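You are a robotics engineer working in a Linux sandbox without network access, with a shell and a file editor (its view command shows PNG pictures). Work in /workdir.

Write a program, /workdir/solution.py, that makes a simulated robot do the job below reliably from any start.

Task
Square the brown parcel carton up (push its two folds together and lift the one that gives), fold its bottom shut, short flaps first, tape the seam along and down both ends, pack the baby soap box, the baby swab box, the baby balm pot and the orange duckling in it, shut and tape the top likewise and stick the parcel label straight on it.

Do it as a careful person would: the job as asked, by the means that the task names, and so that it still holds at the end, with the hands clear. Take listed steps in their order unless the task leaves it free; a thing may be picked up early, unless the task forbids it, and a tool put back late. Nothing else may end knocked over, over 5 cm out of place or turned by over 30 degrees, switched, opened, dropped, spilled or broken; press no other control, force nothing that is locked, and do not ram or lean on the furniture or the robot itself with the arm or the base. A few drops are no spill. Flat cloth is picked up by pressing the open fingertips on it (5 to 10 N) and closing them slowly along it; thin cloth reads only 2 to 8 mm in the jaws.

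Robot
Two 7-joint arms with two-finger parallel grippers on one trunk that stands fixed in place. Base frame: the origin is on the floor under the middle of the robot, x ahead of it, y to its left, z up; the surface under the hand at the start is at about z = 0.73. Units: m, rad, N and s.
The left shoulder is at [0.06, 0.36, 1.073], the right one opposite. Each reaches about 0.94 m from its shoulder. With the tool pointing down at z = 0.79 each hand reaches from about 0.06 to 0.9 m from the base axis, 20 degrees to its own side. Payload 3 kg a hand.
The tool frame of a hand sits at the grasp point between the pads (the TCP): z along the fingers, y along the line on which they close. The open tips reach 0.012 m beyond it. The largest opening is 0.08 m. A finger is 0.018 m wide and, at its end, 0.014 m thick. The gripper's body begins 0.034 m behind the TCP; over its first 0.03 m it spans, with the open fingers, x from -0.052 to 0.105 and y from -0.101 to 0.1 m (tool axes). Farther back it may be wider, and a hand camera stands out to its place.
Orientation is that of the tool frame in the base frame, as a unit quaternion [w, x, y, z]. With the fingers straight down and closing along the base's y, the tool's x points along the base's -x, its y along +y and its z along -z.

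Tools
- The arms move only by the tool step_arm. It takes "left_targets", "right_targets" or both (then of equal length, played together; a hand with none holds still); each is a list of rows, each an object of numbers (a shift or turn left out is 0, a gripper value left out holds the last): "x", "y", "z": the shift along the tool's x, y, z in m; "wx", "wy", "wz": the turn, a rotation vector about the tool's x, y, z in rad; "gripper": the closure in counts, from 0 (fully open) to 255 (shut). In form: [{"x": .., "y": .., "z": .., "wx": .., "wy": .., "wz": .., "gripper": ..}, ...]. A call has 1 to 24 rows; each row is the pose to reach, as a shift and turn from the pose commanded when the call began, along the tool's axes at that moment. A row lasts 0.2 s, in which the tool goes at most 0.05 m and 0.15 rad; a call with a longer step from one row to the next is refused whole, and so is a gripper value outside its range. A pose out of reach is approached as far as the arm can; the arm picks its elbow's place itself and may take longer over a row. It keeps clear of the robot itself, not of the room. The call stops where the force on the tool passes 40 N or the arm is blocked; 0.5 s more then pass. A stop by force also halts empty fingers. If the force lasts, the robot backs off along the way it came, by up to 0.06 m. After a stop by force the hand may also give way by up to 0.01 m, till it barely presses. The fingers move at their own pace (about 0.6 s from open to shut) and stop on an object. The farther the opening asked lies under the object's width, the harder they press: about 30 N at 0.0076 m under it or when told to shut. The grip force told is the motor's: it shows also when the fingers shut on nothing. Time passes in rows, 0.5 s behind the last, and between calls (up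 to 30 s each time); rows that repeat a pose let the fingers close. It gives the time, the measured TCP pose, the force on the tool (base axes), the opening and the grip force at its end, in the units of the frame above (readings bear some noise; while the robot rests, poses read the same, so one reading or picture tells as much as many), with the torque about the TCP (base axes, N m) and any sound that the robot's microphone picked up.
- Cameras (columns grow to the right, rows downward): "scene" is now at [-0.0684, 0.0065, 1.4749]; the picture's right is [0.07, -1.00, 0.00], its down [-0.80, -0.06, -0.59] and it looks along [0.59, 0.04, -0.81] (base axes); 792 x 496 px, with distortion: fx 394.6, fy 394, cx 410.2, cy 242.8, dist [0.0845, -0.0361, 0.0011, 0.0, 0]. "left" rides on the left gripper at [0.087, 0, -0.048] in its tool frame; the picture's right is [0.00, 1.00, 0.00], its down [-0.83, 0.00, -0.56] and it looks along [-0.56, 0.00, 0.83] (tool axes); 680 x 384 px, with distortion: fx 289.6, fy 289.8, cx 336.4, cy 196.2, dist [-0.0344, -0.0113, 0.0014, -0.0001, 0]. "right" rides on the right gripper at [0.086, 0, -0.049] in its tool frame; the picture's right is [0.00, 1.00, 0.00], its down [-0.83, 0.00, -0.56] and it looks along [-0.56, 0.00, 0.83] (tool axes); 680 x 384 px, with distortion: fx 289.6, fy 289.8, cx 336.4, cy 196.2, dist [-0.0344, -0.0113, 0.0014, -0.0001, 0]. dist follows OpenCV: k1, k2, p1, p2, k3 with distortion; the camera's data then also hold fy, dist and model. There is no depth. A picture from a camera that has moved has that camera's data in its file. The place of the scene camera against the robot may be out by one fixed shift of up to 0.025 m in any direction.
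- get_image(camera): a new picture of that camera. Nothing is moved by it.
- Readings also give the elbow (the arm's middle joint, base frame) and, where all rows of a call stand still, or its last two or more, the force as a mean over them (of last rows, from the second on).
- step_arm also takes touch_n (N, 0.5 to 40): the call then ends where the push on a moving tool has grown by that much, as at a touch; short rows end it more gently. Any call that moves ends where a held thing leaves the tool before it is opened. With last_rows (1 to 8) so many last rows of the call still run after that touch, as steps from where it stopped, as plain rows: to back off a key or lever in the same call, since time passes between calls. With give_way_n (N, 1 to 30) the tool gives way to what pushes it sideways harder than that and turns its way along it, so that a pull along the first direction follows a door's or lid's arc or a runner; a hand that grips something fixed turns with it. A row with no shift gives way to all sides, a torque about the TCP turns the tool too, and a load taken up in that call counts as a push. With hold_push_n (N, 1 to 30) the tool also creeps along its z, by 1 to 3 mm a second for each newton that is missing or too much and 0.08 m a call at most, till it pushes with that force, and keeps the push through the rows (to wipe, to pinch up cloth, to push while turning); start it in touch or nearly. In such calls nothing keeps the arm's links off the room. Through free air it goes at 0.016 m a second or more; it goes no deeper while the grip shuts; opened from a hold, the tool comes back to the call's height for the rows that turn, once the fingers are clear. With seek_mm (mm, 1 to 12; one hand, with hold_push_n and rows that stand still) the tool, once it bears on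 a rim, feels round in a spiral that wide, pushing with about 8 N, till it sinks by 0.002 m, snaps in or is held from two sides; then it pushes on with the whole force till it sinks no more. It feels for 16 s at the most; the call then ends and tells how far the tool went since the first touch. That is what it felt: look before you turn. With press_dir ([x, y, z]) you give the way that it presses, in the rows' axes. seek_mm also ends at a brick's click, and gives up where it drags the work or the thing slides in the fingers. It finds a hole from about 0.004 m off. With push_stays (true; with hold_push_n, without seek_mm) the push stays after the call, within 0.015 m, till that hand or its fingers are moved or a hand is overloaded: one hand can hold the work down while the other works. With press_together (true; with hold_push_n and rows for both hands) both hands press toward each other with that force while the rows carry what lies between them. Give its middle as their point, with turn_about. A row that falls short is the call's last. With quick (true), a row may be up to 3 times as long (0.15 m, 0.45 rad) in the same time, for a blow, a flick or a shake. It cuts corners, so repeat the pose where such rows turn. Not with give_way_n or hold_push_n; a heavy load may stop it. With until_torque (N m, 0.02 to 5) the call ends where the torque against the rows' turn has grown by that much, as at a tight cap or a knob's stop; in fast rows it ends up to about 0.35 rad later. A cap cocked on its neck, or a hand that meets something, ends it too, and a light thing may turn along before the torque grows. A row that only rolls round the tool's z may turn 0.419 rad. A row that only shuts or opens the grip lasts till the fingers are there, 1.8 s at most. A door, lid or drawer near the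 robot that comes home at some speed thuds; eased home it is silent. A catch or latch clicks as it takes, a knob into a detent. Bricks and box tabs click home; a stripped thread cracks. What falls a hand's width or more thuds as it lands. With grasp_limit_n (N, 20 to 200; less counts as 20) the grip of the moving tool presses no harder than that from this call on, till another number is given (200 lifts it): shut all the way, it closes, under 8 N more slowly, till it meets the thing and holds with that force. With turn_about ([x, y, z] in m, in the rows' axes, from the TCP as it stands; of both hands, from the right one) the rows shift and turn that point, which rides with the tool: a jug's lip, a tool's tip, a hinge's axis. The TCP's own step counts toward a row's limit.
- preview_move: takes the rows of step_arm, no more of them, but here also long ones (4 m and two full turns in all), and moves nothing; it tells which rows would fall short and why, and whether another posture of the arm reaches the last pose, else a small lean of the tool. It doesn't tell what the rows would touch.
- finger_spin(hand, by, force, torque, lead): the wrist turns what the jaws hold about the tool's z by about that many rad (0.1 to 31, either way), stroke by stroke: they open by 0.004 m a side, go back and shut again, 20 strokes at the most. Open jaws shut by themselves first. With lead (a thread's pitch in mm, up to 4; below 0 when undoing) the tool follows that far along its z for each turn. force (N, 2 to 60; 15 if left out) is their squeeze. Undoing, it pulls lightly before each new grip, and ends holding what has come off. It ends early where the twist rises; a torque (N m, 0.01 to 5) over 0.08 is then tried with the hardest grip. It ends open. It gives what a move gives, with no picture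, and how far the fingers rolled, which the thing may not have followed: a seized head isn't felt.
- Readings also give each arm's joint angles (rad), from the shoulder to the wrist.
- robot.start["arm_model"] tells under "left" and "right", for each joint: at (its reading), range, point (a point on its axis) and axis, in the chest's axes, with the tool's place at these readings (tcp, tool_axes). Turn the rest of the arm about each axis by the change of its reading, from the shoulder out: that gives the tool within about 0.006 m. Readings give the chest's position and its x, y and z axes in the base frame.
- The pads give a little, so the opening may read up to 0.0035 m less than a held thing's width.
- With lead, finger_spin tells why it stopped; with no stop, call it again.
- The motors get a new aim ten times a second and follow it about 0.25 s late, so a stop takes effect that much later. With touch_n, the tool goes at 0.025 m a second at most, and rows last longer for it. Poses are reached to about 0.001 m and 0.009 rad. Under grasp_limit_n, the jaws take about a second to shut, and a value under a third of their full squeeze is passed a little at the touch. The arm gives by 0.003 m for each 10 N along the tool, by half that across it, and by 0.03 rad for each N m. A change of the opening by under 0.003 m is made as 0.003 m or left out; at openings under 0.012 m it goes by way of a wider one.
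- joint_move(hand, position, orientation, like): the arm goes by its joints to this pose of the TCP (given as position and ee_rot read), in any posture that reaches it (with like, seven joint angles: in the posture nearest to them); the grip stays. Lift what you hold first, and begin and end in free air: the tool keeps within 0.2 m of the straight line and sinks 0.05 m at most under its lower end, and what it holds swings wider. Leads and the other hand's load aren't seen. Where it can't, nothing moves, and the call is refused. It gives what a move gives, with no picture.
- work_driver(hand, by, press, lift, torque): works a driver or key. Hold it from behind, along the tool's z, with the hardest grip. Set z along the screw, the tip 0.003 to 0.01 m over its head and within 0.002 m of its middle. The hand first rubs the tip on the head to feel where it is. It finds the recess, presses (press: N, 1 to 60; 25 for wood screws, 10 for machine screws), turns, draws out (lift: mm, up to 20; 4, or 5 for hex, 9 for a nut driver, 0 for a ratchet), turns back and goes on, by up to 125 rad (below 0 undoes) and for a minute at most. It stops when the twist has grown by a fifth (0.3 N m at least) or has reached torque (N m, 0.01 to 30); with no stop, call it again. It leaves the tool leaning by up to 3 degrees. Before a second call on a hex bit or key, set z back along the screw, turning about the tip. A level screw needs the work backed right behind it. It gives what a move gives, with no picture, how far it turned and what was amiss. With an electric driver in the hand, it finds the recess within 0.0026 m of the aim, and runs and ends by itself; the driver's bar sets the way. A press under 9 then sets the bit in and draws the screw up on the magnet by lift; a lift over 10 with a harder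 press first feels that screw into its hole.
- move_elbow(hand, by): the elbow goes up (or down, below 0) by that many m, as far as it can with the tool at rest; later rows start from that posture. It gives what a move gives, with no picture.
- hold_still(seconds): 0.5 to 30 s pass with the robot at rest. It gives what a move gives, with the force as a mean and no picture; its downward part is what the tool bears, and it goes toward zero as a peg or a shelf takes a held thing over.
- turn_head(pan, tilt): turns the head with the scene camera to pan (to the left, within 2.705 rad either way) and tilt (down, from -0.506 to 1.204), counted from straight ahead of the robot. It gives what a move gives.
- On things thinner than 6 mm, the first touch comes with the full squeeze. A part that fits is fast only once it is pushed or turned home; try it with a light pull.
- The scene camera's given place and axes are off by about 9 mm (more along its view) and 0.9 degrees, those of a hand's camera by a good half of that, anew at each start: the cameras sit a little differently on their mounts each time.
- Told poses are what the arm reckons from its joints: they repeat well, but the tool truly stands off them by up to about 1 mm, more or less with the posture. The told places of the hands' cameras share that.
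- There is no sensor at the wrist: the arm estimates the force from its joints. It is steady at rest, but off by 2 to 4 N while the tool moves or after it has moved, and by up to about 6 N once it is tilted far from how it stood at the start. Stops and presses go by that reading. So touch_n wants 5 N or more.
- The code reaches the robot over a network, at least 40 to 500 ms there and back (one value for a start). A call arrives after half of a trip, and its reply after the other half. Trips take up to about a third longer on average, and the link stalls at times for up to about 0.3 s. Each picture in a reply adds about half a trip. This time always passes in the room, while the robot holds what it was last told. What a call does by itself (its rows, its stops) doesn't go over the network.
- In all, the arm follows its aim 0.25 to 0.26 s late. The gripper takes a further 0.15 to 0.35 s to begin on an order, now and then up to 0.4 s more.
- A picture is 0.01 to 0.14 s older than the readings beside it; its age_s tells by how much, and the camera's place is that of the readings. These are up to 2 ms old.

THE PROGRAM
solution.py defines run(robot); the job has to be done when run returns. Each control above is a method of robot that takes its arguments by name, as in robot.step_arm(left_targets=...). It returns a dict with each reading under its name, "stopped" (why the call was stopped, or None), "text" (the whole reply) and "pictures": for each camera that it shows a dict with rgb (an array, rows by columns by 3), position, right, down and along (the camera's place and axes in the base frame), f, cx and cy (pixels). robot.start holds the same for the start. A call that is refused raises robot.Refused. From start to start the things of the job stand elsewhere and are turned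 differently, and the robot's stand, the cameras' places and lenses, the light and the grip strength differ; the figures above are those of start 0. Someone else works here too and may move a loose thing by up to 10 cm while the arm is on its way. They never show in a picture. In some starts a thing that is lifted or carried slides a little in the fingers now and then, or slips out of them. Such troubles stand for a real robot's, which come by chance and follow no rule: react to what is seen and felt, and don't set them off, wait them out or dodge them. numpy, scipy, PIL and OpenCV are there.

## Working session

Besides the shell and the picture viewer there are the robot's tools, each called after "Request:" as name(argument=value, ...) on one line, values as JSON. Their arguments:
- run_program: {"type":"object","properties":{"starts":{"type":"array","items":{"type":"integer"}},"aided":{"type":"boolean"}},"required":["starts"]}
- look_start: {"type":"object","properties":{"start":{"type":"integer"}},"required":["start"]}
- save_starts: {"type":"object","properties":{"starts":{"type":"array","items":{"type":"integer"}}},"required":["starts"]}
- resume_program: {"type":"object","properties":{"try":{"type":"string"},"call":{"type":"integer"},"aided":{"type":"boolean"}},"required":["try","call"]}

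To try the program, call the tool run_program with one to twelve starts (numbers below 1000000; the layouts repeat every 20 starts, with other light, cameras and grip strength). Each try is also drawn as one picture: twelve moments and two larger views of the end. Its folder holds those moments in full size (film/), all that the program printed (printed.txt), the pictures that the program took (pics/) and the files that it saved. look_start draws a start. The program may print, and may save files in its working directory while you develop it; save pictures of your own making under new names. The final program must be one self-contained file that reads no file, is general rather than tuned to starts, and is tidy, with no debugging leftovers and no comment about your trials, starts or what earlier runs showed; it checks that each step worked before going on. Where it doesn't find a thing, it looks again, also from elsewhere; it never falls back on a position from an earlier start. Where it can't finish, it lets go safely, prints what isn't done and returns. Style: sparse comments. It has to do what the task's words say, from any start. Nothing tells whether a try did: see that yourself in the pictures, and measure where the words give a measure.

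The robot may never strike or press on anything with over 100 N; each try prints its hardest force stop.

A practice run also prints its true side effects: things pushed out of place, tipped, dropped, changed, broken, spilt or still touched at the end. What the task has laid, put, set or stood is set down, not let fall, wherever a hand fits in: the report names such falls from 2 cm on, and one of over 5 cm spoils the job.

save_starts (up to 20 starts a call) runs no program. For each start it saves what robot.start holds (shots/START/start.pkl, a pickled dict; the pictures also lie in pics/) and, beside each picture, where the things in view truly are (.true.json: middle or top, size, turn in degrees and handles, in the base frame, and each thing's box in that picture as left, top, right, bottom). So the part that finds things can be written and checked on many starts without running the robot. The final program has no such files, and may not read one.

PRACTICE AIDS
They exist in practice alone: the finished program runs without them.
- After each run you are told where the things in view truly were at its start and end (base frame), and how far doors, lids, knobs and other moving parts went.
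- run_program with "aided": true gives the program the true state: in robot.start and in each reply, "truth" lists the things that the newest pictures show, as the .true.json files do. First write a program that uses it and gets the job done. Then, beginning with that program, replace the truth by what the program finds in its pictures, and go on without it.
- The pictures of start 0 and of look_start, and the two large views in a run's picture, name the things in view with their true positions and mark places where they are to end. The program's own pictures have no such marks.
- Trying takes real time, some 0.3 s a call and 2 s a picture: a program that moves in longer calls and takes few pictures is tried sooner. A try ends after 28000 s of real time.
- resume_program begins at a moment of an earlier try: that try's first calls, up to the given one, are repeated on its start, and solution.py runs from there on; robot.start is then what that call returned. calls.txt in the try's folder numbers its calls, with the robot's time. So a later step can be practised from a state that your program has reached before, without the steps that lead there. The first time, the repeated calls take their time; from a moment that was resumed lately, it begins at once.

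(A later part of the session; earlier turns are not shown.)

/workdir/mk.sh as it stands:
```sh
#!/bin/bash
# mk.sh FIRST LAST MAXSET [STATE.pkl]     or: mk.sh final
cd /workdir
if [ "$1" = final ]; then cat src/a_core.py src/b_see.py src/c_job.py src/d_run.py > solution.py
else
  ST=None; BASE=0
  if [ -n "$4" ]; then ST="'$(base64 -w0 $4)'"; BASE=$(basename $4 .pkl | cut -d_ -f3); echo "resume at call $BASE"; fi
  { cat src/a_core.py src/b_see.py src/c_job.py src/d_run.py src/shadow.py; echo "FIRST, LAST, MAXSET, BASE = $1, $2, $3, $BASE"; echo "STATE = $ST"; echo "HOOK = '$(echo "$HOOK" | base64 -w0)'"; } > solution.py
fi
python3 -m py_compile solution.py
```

```bash
cd /workdir && sed -n 301,570p src/c_job.py
```

```text
        start, end = max(((flat.place + along * rot(Z, flat.yaw) @ X, fold + along * X) for along in (0.2, 0.15, 0.1, 0.05)), key=room)
        self.travel(touch(start, flat.yaw, 0.03), height=1.0, grip=60)
        self.eyes.confirm(flat, *SIDE)
        self.move(touch(start, flat.yaw), speed=0.03)
        aside = vec(start[0], end[1], 0) * 0.3 + end * 0.7
        self.move(together(touch(aside, flat.yaw * 0.6), touch(end, 0)), speed=0.05, spin=15)
        flat.pose[:3] = fold
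        self.move(touch(end, 0, 0.1))

    def break_open(self, flat):
        """Push the two folds together and lift the far one. The near fingertip has to bear on the lower layer."""
        u, level = rot(Z, flat.yaw) @ X, TABLE + 0.0006

        def pinch(angle, gap, lift=0.0):
            lean, overlap = np.interp(angle, (25, 50), (3, 12)), np.interp(angle, (10, 40), (0, 0.012))
            near = flat.place - (0.009 + gap) * u + (level + 0.009 * sin(lean) + lift) * Z
            far = flat.place + (0.219 + 0.15 * cos(angle) + gap) * u
            far += (TABLE + 0.002 + 0.15 * (sin(angle) - sin(2)) - overlap + lift) * Z
            return {'left': by_tips(near, down(flat.yaw, -lean)), 'right': by_tips(far, down(flat.yaw, -2))}

        def span():
            return np.linalg.norm(self.arms.pose('left')[0] - self.arms.pose('right')[0])

        aside = dict(pinch(20, 0.025, 0.1), left=shifted(pinch(20, 0.025, 0.1)['left'], 0.2 * Y))
        self.travel(aside, grip=SHUT)
        self.move(pinch(2, 0.015, 0.03))
        self.eyes.confirm(flat, *SIDE)
        self.move(pinch(2, 0.015, 0.003), speed=0.03)
        if self.move({'left': pinch(2, 0.015, -0.004)['left']}, speed=0.005, touch_n=6):
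            level += np.clip(self.arms.pose('left')[0][2] - pinch(2, 0.015)['left'][0][2] + 0.0008, -0.001, 0.0015)
        self.move(together(pinch(2, 0.015, 0.0005), pinch(2, 0.002, 0.0005), pinch(2, 0)), speed=0.03)
        gap = 0.0
        with self.arms.clamping():
            for push in (24, 32, 35.5):
                gap -= (push - max(np.linalg.norm(self.arms.force(h)) for h in SIDE)) / 2400
                self.move(pinch(2, gap), speed=0.015)
            shut = span()
            self.move(together(pinch(7, gap), pinch(12, gap + 0.003), pinch(20, -0.009), pinch(30, -0.005)), speed=0.02)
            if span() > shut - 0.004:
                self.move(together(pinch(15, -0.005), pinch(2, -0.005)), speed=0.04)
                raise Setback('the folds do not give')
            self.move(together(*[pinch(a, -0.003) for a in (40, 50, 60)]), speed=0.04)
        self.move(together(pinch(50, 0), pinch(40, 0), pinch(30, 0), pinch(20, 0.005), pinch(20, 0.02),
                           pinch(20, 0.025, 0.1)), speed=0.06)
        self.move(aside)
        flat.pose[3] = 20

    def square_up(self, flat):
        """Lift the carton by a bottom flap and bend it well past square against the left hand."""
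        u, n = rot(Z, flat.yaw).T[:2]
        R = rot(u, 45) @ down(flat.yaw + 180)
        edge = flat.place + (0.15 * cos(flat.pose[3]) + 0.05) * u - 0.1305 * n
        under = edge + 0.021 * n + (TABLE + 0.018) * Z - 0.04 * R[:, 1] - TIP * R[:, 2]
        self.travel({'right': (under - 0.06 * n + 0.03 * Z, R)}, grip=OPEN)
        self.eyes.confirm(flat, 'right')
        self.move({'right': [(under - 0.05 * n, R), (under, R)]}, speed=0.08)
        self.move({'right': (under - 0.014 * n + 0.02 * Z, R)}, speed=0.025, grip=128)
        self.move({'right': (under - 0.028 * n + 0.05 * Z, R)}, speed=0.025, grip=SHUT)
        self.check_pinch('right')
        self.move({'right': (under - 0.028 * n + 0.25 * Z, R)}, speed=0.1)
        crease = self.spot + vec(0.02, 0.105, TABLE + 0.328)

        def held(angle):
            return crease + 0.05 * rot(Z, -angle) @ X, down(180 - angle)

        post = crease + vec(-0.12, 0.0175, -0.068), down(-90, -45)
        self.travel({'left': shifted(post, 0.1 * Y)}, grip=SHUT)
        self.move({'right': held(15)}, speed=0.1, spin=20)
        self.check_pinch('right')
        self.move({'left': post}, speed=0.06)
        self.move({'right': [held(a) for a in range(20, 141, 10)]}, spin=25)
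        self.arms.wait(8)
        self.move({'right': [held(a) for a in range(130, 79, -10)]}, spin=25)
        self.move({'left': shifted(post, vec(0, 0.15, 0.05))})
        self.check_pinch('right')
        stand = self.spot + vec(0.076, 0.055, TABLE + 0.243), down(90)
        self.move({'right': [at_height(stand, crease[2]), shifted(stand, 0.02 * Z)]}, speed=0.1)
        self.move({'right': shifted(stand, 0.001 * Z)}, speed=0.02)
        self.arms.grip('right', 100)
        self.move({'right': at_height(stand, CLEAR)})
        self.carton, self.inverted.pose = self.inverted, vec(*self.spot[:2], 90, 90, 0, 0, 0, 0)

    def check_pinch(self, hand):
        if not 0.002 < self.arms.opening(hand) < 0.007:
            raise Setback('the flap is not in the fingers')

    # Flaps

    def shut(self):
        box = self.find(self.carton)
        if min(box.shorts) < (45 if min(box.longs) < 30 else 20):
            self.fold_shorts(box)
        elif min(box.longs) < 30:
            self.fold_longs(box)
        else:
            return True

    def fold_shorts(self, box):
        """Crease both short flaps inward at once, so that the pushes cancel."""

        def push(angle, up=0.0, out=0.0):
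            poses = {}
            for h, s in SIDE.items():
                e = s * box.toward(Y)[0]
                R = frame(-Z * cos(22) - e * sin(22), box.toward(-X)[1])
                touch = box.rim + e * (0.1065 - 0.048 * sin(angle) + 0.002 * cos(angle) + out)
                touch += Z * (-0.004 + 0.048 * cos(angle) + 0.002 * sin(angle) + up)
                poses[h] = by_tips(touch + 0.052 * R[:, 1] * np.sign(R[:, 1] @ e), R)
            return poses

        splay = max(0, -min(box.shorts))
        out = 0.012 + 0.07 * sin(splay)
        self.travel(push(0, 0.03, out + 0.01), grip=OPEN)
        self.eyes.confirm(box, *SIDE)
        self.move(push(0, min(0, 0.0755 * cos(splay) - 0.062), out + 0.004), speed=0.1)
        self.move(together(*[push(a) for a in (0, 15, 30, 45, 60, 75, 90, 100, 106)]), speed=0.04)
        self.arms.wait(2)
        self.move(together(push(90), push(60), push(40, 0.01), push(0, 0.09, 0.08)), speed=0.1)
        box.shorts[:] = 63

    def fold_longs(self, box):
        """The right hand keeps the short flaps down while the left rolls one long flap in and pushes the other."""
        u, n = box.toward(-Y)[0], box.toward(X)[1]
        near, far = box.bend(-n), box.bend(n)

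        def hold(z, across=-0.006, tilt=12):
            return by_tips(box.rim + across * n + z * Z, down(bearing(n), tilt))

        def roll(angle, back=0.0):
            radial = n * sin(angle) + Z * cos(angle)
            return (box.rim - 0.0765 * n - (0.096 + back) * u + 0.058 * radial,
                    frame(u * cos(8) - radial * sin(8), radial))

        def push(angle, out=0.0, back=0.0):
            tips = box.rim + n * (0.076 - 0.06 * sin(angle) + (0.016 + out) * cos(angle)) - (0.085 + back) * u
            tips += Z * (0.06 * cos(angle) + (0.006 + out) * sin(angle))
            return by_tips(tips, frame(u * cos(20) - Z * sin(20), Z))

        self.arms.rise(['left'], CLEAR)
        self.arms.fly('left', at_height(roll(near, 0.1), CLEAR), (-0.3, 0.5, 0.9, 2.3, 1.6, 0.9, 0.4))
        self.travel({'right': hold(0.09)}, grip=OPEN)
        self.eyes.confirm(box, *SIDE)
        self.move({'right': hold(-0.006)}, speed=0.05)
        self.move({'left': [roll(near, 0.1), roll(near, 0.03)]}, grip=150)
        self.move({'left': roll(near)}, speed=0.05)
        self.arms.grip('left', SHUT)
        self.check_pinch('left')
        self.move({'left': [roll(a) for a in np.linspace(near, 50, 10)[1:]]}, spin=17)
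        self.move({'right': [hold(0.04, 0.008), hold(0.09, 0.015)]}, speed=0.1)
        self.move({'left': [roll(a) for a in (55, 60, 65, 70)]}, spin=17)
        self.move({'right': [hold(0.06, -0.036, 0), hold(0.018, -0.036, 0)]}, speed=0.07)
        self.arms.grip('left', 225)
        self.move({'left': roll(70, 0.04)}, speed=0.05)
        self.move({'right': hold(-0.005, -0.033, 0)}, speed=0.025)
        self.move({'left': [roll(70, 0.06), shifted(roll(70, 0.06), 0.05 * Z), shifted(push(far, 0.015, 0.06), 0.03 * Z),
                            push(far, 0.015, 0.04), push(far, 0.012)]}, grip=SHUT)
        self.move({'left': [push(a) for a in np.linspace(far, 90, 12)]}, speed=0.04)
        self.move({'right': hold(0.1, -0.05, 0), 'left': push(40, 0.015)}, speed=0.08)
        self.move({'left': [push(40, 0.015, 0.08), shifted(push(40, 0.015, 0.12), 0.12 * Z)]})
        box.pose[4:] = 87, 87, 48, 48

    def open_up(self):
        """Bend the flaps outward, so that a hand fits in, and set the carton across the robot."""
        box = self.find(self.upright)
        self.pack_spot = self.roomiest()
        if max(box.longs) > -25 and abs(wrap(box.yaw, 0, 180)) < 45:
            self.spread(box, ends=False)
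        elif abs(wrap(box.yaw + 90, 0, 180)) > 6 or np.linalg.norm(box.place - self.pack_spot) > 0.02:
            self.lead(box, self.pack_spot)
        elif max(box.shorts) > -25:
            self.spread(box, ends=True)
        else:
            return True

    def spread(self, box, ends):
        half, hinge = (0.1065, box.rim - 0.004 * Z) if ends else (0.0765, box.rim)

        def push(angle, up=0.0, inward=0.0):
            poses = {}
            for h, s in SIDE.items():
                n = s * box.toward(Y)[0 if ends else 1]
                R = frame(-n * sin(30) - Z * cos(30), n)
                off = 0.002 + inward
                touch = hinge + n * (half + 0.058 * sin(angle) - off * cos(angle))
                poses[h] = by_tips(touch + Z * (0.058 * cos(angle) + off * sin(angle) + up) - 0.009 * R[:, 0], R)
            return poses

        self.travel(push(0, 0.05, 0.016), grip=SHUT)
        self.eyes.confirm(box, *SIDE)
        self.move(together(push(0, 0, 0.016), push(10, 0, 0.006), *[push(a) for a in (25, 40, 55, 70, 82)]), speed=0.05)
        self.arms.wait(2)
        self.move(together(push(55), push(35, 0, 0.005), push(20, 0.08)), speed=0.1)
        (box.shorts if ends else box.longs)[:] = -42

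    # Turning the carton

    def lead(self, box, spot):
        """Lead the open carton by a short flap till it lies across the robot."""
        yaw0 = wrap(box.yaw, -45, 180)
        bend = box.bend(rot(Z, yaw0) @ X)

        def pinch(f, back=0.0):
            Q = rot(Z, yaw0 + (-90 - yaw0) * f)
            flap = Q @ rot(Y, -bend)
            hinge = box.rim + (spot - box.place) * f + Q @ vec(0.1065, 0, -0.004)
            return hinge + (0.056 + back) * flap @ Z, flap @ down(90)

        self.travel({'right': pinch(0, 0.04)}, grip=110)
        self.eyes.confirm(box, 'right')
        self.move({'right': pinch(0)}, speed=0.08)
        self.arms.grip('right', SHUT)
        self.check_pinch('right')
        self.move({'right': [pinch(f, 0.001) for f in np.linspace(0, 1, 10)]}, speed=0.05, spin=20)
        self.arms.grip('right', 110)
        self.move({'right': pinch(1, 0.08)})
        box.pose[:3] = *spot[:2], box.yaw - 90 - yaw0

    def bring(self, box, yaw, spot, squeeze):
        """True if the shut carton stands there; else slide it there between the hands, held by its long walls."""
        way = spot - box.place
        along, across = (way @ axis for axis in box.toward(way))
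        if abs(wrap(box.yaw - yaw, 0, 180)) < 4 and max(along, across) < 0.012:
            return True

        def hands(x, y, axis, gap=-squeeze, lift=0.0):
            return clamp(vec(x, y, box.rim[2] - 0.022 + lift), axis, 0.0785 + gap, 72)

        # The fingers slip along the walls, so it is pushed across itself only: once before the turn and once after.
        first, last = wrap(box.yaw + 90, 130, 180), wrap(yaw + 90, 130, 180)
        slant = first if abs(first - last) > 25 or along < 0.008 else last + 40
        before, after = rot(Z, slant) @ X, rot(Z, last) @ X
        aside = np.cross(way, after)[2] / sin(last - slant) if abs(slant - last) > 25 else 0
        middle = box.place + np.clip(aside, -0.07, 0.07) * (1 if slant == first else 0.75) * before
        end = middle + (spot - middle) @ after * after
        stops = np.array([(*p[:2], axis) for p, axis in ((box.place, first), (box.place, slant), (middle, slant),
                                                         (middle, last), (end, last))])
        self.travel(hands(*stops[0], 0.025, 0.04), height=box.rim[2] + 0.08, grip=OPEN)
        self.eyes.confirm(box, *SIDE)
        self.move(hands(*stops[0], 0.012), speed=0.1)
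        with self.arms.clamping():
            self.move(hands(*stops[0]), speed=0.025)
            self.move(together(*[hands(*stop) for a, b in zip(stops, stops[1:])
                                 for stop in np.linspace(a, b, 2 + int(abs(b[2] - a[2]) / 7))[1:]]), speed=0.05, spin=18)
        self.move(together(hands(*stops[-1], 0.02), hands(*stops[-1], 0.03, 0.08)), speed=0.1)
        box.pose[:3] = *end[:2], box.yaw + last - first

    def turn_over(self):
        box = self.find(self.carton)
        if box is self.upright:
            if box.shows(tape_brown, box.seam(self.inverted.height - box.height)) < 0.7:
                return True
            self.carton = self.inverted
            raise Setback('the taped side is still up')
        if self.bring(box, 0, self.flip_spot, 0.004):
            self.flip(box)

    def flip(self, box):
        """Clamp the long walls and roll the carton over onto its taped bottom."""
        start, axis = box.place + (TABLE + 0.102) * Z, wrap(box.yaw + 90, 90, 180)
        air, end = self.flip_spot + (TABLE + 0.19) * Z, self.flip_spot + (TABLE + 0.0875) * Z
        squeeze = 0.0785 - 0.0065
        above = clamp(box.place + 1.06 * Z, axis, 0.14, 12)
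        self.arms.rise(SIDE, 1.06)
        self.arms.fly('left', above['left'], (0.3, 0.2, 0.2, 2.4, 2.1, 1.3, -2.9))
        self.arms.fly('right', above['right'], (-0.3, 0.1, 0, 2.5, 1.2, 1.6, -2.9))
        self.move(clamp(start + 0.08 * Z, axis, 0.11, 12), grip=OPEN)
        self.eyes.confirm(box, *SIDE)
        self.move(clamp(start, axis, 0.092, 12))
        with self.arms.clamping(lowest=end[2]):
            self.move(clamp(start, axis, squeeze, 12), speed=0.015)
```

```bash
cd /workdir && sed -n 571,817p src/c_job.py
```

```text
            self.move(together(clamp(start + 0.03 * Z, axis, squeeze, 12), clamp(air, 90, squeeze, 12)), speed=0.07)
            self.move(together(*[clamp(air, 90, squeeze, 12 - 24 * a / 180, a) for a in range(15, 181, 15)]), spin=28)
            self.move(clamp(end + 0.015 * Z, 90, squeeze, -12, 180), speed=0.08)
            self.move(clamp(end, 90, squeeze, -12, 180), speed=0.015)
        self.move(together(clamp(end + 0.002 * Z, 90, 0.1, -12, 180), clamp(end + 0.12 * Z, 90, 0.13, -12, 180),
                           clamp(end + 0.28 * Z, 90, 0.2, -12, 180)), speed=0.12)
        self.carton, self.upright.pose = self.upright, vec(*self.flip_spot[:2], 0, 90, 0, 0, 0, 0)
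        self.arms.rest()

    # Tape

    def seal(self):
        box = self.find(self.carton)
        if self.gun_fell:
            self.lay_gun(self.gun_park)
            return False
        if min(box.longs) > 62 and box.shows(tape_brown, box.seam()) > 0.7 and self.ends_taped(box):
            return True
        if self.bring(box, azimuth('right', self.tape_spot) + 5, self.tape_spot, 0.002):
            self.take_gun()
            self.tape(box)
            self.put_gun(self.gun_park)

    def ends_taped(self, box):
        """The tape is glossy and may not show from one side."""
        leg = box.patch((0,), (-0.008, 0, 0.008), np.linspace(-0.035, -0.012, 6))
        ends = (0.109 * box.toward(way)[0] for way in (-X, X))
        return all(any(self.eyes.look(hand, box.rim + end, bearing(-end) + turn, 0.14, height).share(tape_brown, leg + end) > 0.6
                       for hand, turn, height in (('right', -35, 0.22), ('left', 15, 0.17))) for end in ends)

    def tape(self, box):
        """Up the far end, along the seam and down the near end, the left hand holding the flaps."""
        u = box.toward(X)[0]
        n, top, slide = np.cross(Z, u), box.rim + 0.002 * Z, 0.0

        def hold(z):
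            return by_tips(top - 0.085 * u + z * Z, rot(u, -4) @ down(bearing(u)))

        def side_hold(z):
            return by_tips(top + 0.062 * n + (z + 0.005) * Z, frame(-n * sin(30) - Z * cos(30), n))

        def gun(x, z, lean, aside=0.0):
            handle = Z * cos(lean) - u * sin(lean)
            return gun_grasp(top + x * u + z * Z - aside * n + slide * handle, np.column_stack([-handle, np.cross(n, handle), -n]))

        def roll(*stops, speed=0.02, spin=17):
            self.move({'right': [gun(*stop) for stop in stops]}, speed, spin)

        self.travel({'left': hold(0.07)}, grip=50)
        self.eyes.confirm(box, 'left')
        self.move({'left': hold(-0.008)}, speed=0.04)
        roll((0.05, 0.02, 0, 0.25), (0.15, 0.02, -5, 0.1), (0.14, -0.02, -10), speed=0.18, spin=40)
        roll((0.13, -0.048, -18), speed=0.08, spin=35)
        free, width = self.arms.force('right'), self.arms.opening('right')
        roll((0.108, -0.048, -18), speed=0.025)
        # In a weak grip the gun gives instead of the arm, and it presses only while it is pushed ever farther in.
        more = np.interp((self.arms.pose('right')[0] - self.arms.aim['right'][0]) @ u, (0.002, 0.007), (0.008, 0.001))
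        roll((0.108 - more, -0.008, -18), (0.111, 0.003, -15), speed=0.025, spin=25)
        for slide in (0, 0.008, 0.016, 0.024):
            roll((0.112, 0.014, -10), (0.106, 0.019, 2), (0.098, 0.015, 12), (0.085, 0.013, 14), speed=0.025, spin=25)
            if self.arms.opening('right') < width + 0.0006:
                break
        else:
            raise Setback('the roller is caught at the edge')
        self.move({'left': hold(0.02)}, speed=0.04)
        self.move({'left': [shifted(hold(0.07), 0.1 * n), side_hold(0.06), side_hold(0.008)]}, grip=OPEN)
        self.move({'left': side_hold(-0.008)}, speed=0.025)
        for x in (0.05, 0, -0.05, -0.1):
            top += np.clip(0.00035 * (self.arms.force('right')[2] - free[2] - 8), -0.003, 0.003) * Z
            roll((x, 0.012, 15), speed=0.03)
        roll((-0.108, 0.011, 18), (-0.114, 0.010, 20), (-0.120, 0.008, 25), (-0.131, 0.001, 35), (-0.132, -0.018, 55))
        roll((-0.122, -0.018, 55), (-0.119, -0.028, 55), (more / 2 - 0.118, -0.054, 55))
        roll((-0.13, -0.054, 55), (-0.145, -0.05, 45), (-0.155, -0.04, 30), (-0.16, 0, 15), (-0.17, 0.04, 10))
        self.move({'left': side_hold(0.02)}, speed=0.03)
        self.move({'left': shifted(side_hold(0.15), 0.15 * n)})
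        roll((-0.1, 0.04, 10, 0.22), speed=0.2, spin=35)
        box.pose[4:] = 90

    # Packing

    def around(self, gift, place, yaw, but=None):
        """What stands in the way at this gift's turn, with the open carton there; the gift or another one left out."""
        waiting = [other for other in self.gifts[self.gifts.index(gift):] if other is not (but or gift)]
        return self.obstacles(waiting) + open_carton(place, yaw)

    def roomiest(self):
        """Where the open carton leaves the most room to take the gifts."""
        ways = {gift: grasps(gift) for gift in self.gifts}
        spots = [p for p in block(np.arange(max(0.41, self.edge + 0.09), 0.53, 0.02), np.arange(-0.16, -0.3, -0.02), (0,))
                 if np.hypot(p[0] - 0.06, p[1] - 0.36) < 0.725 and np.hypot(p[0] - 0.06, p[1] + 0.36) > 0.39]
        return max(spots, key=lambda p: sum(best_grasp(ways[g], self.around(g, p, 90))[0] for g in self.gifts)
                   + 0.3 * min(0, clearance(p + block((-0.08, 0, 0.08), (0.11,), (0,)), [self.board]) - 0.01)
                   - 0.01 * np.linalg.norm(p - self.spot))

    def inside(self, gift):
        box = self.upright
        view = self.eyes.look('left', box.place + (TABLE + 0.04) * Z, -45, 0.0, 0.32)
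        room = view.silhouette(placed(box.pose, [block((-0.1, 0.1), (-0.07, 0.07), (0.03, 0.1))]))[0]
        size = view.silhouette(gift.model(box.pose[:3]))[0].sum()
        return np.sum(view.evidence(gift.colour)[room > 0] > 0) > 0.25 * size

    def pack(self, k):
        gift = self.gifts[k]
        if gift.lifted and self.inside(gift):
            return True
        box = self.find(self.upright)
        gift = self.gifts[k] = self.find(gift, gift.toppled()) if gift.lifted else self.find(gift)
        for other in self.gifts[k + 1:]:
            pose, share = other.match(gift.views, 0.12)
            other.pose = pose if share > FOUND else other.pose
        astray = np.linalg.norm(box.place - self.pack_spot) > 0.03 or abs(wrap(box.yaw + 90, 0, 180)) > 15
        home = (self.pack_spot, 90) if astray else (box.place, box.yaw)
        room, grasp, width = best_grasp(grasps(gift), self.around(gift, *home))
        if room < 0.002 and (self.uncover(gift, box) or self.make_room(gift, box, home, room)):
            return False
        if astray:
            return self.lead(box, self.pack_spot)
        self.take(gift, grasp, width)
        gift.lifted = True
        n = box.toward(X)[1] * gift.side
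        base = TABLE + (0.004, 0.008)[k % 2] + (self.gifts[k - 2].height if k > 1 else 0)
        place = box.place + (gift.across - gift.inset) * n + (base + gift.level) * Z, down(bearing(-n), gift.tilt)
        inner = shifted(place, -0.008 * n)
        self.arms.carry('left', at_height(inner, 0.97), 0.98, speed=0.15)
        self.eyes.confirm(box, 'left')
        self.move({'left': [at_height(inner, 0.87), shifted(place, 0.035 * Z)]}, speed=0.05)
        self.release(place)
        self.move({'left': [at_height(inner, 0.87), at_height(inner, 0.97)]}, speed=0.08)

    def uncover(self, gift, box):
        """Lead the carton away if it keeps the hand from the gift."""
        ways = grasps(gift, to_pack=False)

        def room(place):
            return best_grasp(ways, open_carton(place, 90))[0]

        spots = block(np.arange(max(0.41, self.edge + 0.09), 0.63, 0.02), np.arange(-0.16, -0.39, -0.02), (0,))
        spot = max(spots, key=lambda p: room(p) - 0.02 * np.linalg.norm(p - box.place))
        if room(box.place) < min(0.002, room(spot) - 0.005):
            self.lead(box, spot)
            return True

    def make_room(self, gift, box, home, room):
        """Shift the gift or another one, so that the fingers fit round it with the carton at home."""
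        plans = []
        for one in self.gifts[self.gifts.index(gift):]:
            pose, ways = one.pose, grasps(one, to_pack=False)
            columns = self.around(gift, box.place, box.yaw, but=one)
            for far, angle in itertools.product((0.015, 0.03, 0.06, 0.1, 0.15, 0.2), range(0, 360, 30)):
                shift = far * rot(Z, angle) @ X
                one.pose = pose + shift
                base = one.place + block(*np.outer((one.length, one.width), np.linspace(-1, 1, 7)), (0,)) @ rot(Z, one.yaw).T
                on_board = clearance(one.place[None], [self.board]) < -0.018
                on_table = clearance(base, [self.board]) > 0.015 and base[:, 0].min() > self.edge + 0.02
                if clearance(base, columns) > 0.003 and (on_board or on_table and one is gift):
                    free, *grasp = best_grasp(ways, columns, shift)
                    gain = best_grasp(grasps(gift), self.around(gift, *home))[0]
                    plans.append((min(free, gain) - 0.02 * far, one, shift, *grasp))
            one.pose = pose
        gain, one, shift, grasp, width = max(plans, key=lambda plan: plan[0], default=[room] * 5)
        if gain > room + 0.002:
            self.take(one, grasp, width)
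            self.set_down(shifted(self.taken_from, shift), 0.07)
            one.pose = one.pose + shift
            return True

    def take(self, gift, grasp, width):
        if clearance(hand_shape(grasp, width + 0.012), open_carton(self.upright.place, self.upright.yaw)) < -0.005:
            raise Setback('the %s lies too near the carton' % gift.name)
        self.travel({'left': shifted(grasp, 0.045 * Z)}, height=1.0, grip=counts(width + 0.012))
        before = gift.place
        pose, share = gift.match([self.eyes.snap('left')], 0.04)
        gift.pose = pose if share > FOUND else gift.pose
        if share < FOUND or np.linalg.norm(gift.place - before) > 0.006:
            raise Setback('the %s has been moved' % gift.name)
        grasp = shifted(grasp, gift.place - before)
        self.move({'left': shifted(grasp, 0.04 * Z)}, speed=0.03)
        if self.move({'left': grasp}, speed=0.025, touch_n=10):
            gift.blocked.append(grasp)
            raise Setback('the hand met something at the ' + gift.name)
        if self.arms.grip('left', SHUT, limit=20) < width - 0.014:
            raise Setback('the %s is not in the hand' % gift.name)
        self.taken_from = grasp

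    def set_down(self, pose, lift=0.22):
        self.arms.carry('left', shifted(pose, 0.025 * Z), pose[0][2] + lift, speed=0.08)
        self.release(pose)

    def release(self, pose):
        self.move({'left': shifted(pose, 0.0015 * Z)}, speed=0.02, touch_n=12)
        self.arms.grip('left', counts(self.arms.opening('left') + 0.012))
        self.taken_from = None
        self.move({'left': shifted(pose, 0.04 * Z)}, speed=0.05)

    # The label

    def stick(self):
        box = self.find(self.upright)
        u, n = box.toward(X)[0], box.toward(Y)[1]
        middle = box.rim + 0.002 * Z + 0.03 * n
        pose, share = search(lying_label(box.height + 0.002), (*middle[:2], box.yaw), self.label.spread, box.views, white,
                             0.01, 0.07, ())
        if share > FOUND:
            if abs(pose[2] - box.yaw) > 10:
                raise Setback('the label lies askew')
            return True
        if self.bring(box, -15, vec(self.flip_spot[0], max(self.spot[1], self.gun_home[1] + 0.25), 0), 0.004):
            self.lay_label(middle, u)

    def lay_label(self, middle, u):
        """Peel the label off the feeder, lay its far end on, press that down, let go and dab the rest on."""
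        label = self.find(self.label)
        ahead = rot(Z, label.yaw) @ X

        def pinch(point, way, pitch):
            return point, frame(way * cos(pitch) - Z * sin(pitch), np.cross(Z, way)) @ rot(Y, 30)

        def lay(x, z, pitch=57):
            return pinch(middle + x * u + z * Z, u, pitch)

        def press(x, z, across=0.0):
            return by_tips(middle + x * u + across * np.cross(Z, u) + (z + 0.0015) * Z, down(bearing(u) + 180, -12))

        grasp = pinch(label.place - 0.049 * ahead + (TABLE + 0.079) * Z, ahead, 45)
        self.arms.rise(['left'], 1.0)
        self.arms.fly('left', at_height(shifted(grasp, -0.045 * ahead), 1.0), (1.2, 0.2, -0.9, 2.3, -1.5, 0.6, 0.3))
        self.move({'left': shifted(grasp, -0.045 * ahead)}, grip=150)
        self.eyes.confirm(label, 'left')
        self.move({'left': grasp}, speed=0.05)
        for rise, value in ((0.005, 200), (0.012, 225), (0.017, SHUT)):
            with suppress(Slip):
                self.move({'left': shifted(grasp, rise * (Z + 0.4 * ahead))}, speed=0.01)
            self.arms.grip('left', value)
        self.move({'left': shifted(grasp, 0.085 * (Z - ahead))}, speed=0.03)
        self.arms.carry('left', lay(-0.005, 0.11, 45), 1.0)
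        self.eyes.confirm(self.upright, 'left')
        self.move({'left': [lay(-0.005, 0.08, 45), lay(-0.012, 0.07, 45), lay(-0.025, 0.05, 48), lay(-0.035, 0.035, 52),
                            lay(-0.042, 0.022)]}, speed=0.025)
        self.travel({'right': press(0.1, 0.06, -0.22)}, height=0.98, grip=counts(0.03))
        self.move({'right': press(0.075, 0.04)}, speed=0.1)
        self.move({'right': [press(0.045, 0.01), press(0.045, -0.003)]}, speed=0.04)
        self.arms.grip('left', 200)
        self.move({'left': [lay(-0.055, 0.024), lay(-0.09, 0.04), lay(-0.11, 0.07)]}, speed=0.02)
        self.move({'left': shifted(lay(-0.11, 0.07), 0.25 * Y)})
        self.arms.rest('left')
        self.move({'right': [press(x, z) for x in np.linspace(0.045, -0.075, 8) for z in (0.006, -0.003, 0.006)]}, speed=0.03)
        self.arms.rest('right')
```

```bash
cd /workdir && ./mk.sh final && wc -l solution.py && cp solution.py old/final_107.py
```

```text
1650 solution.py
```

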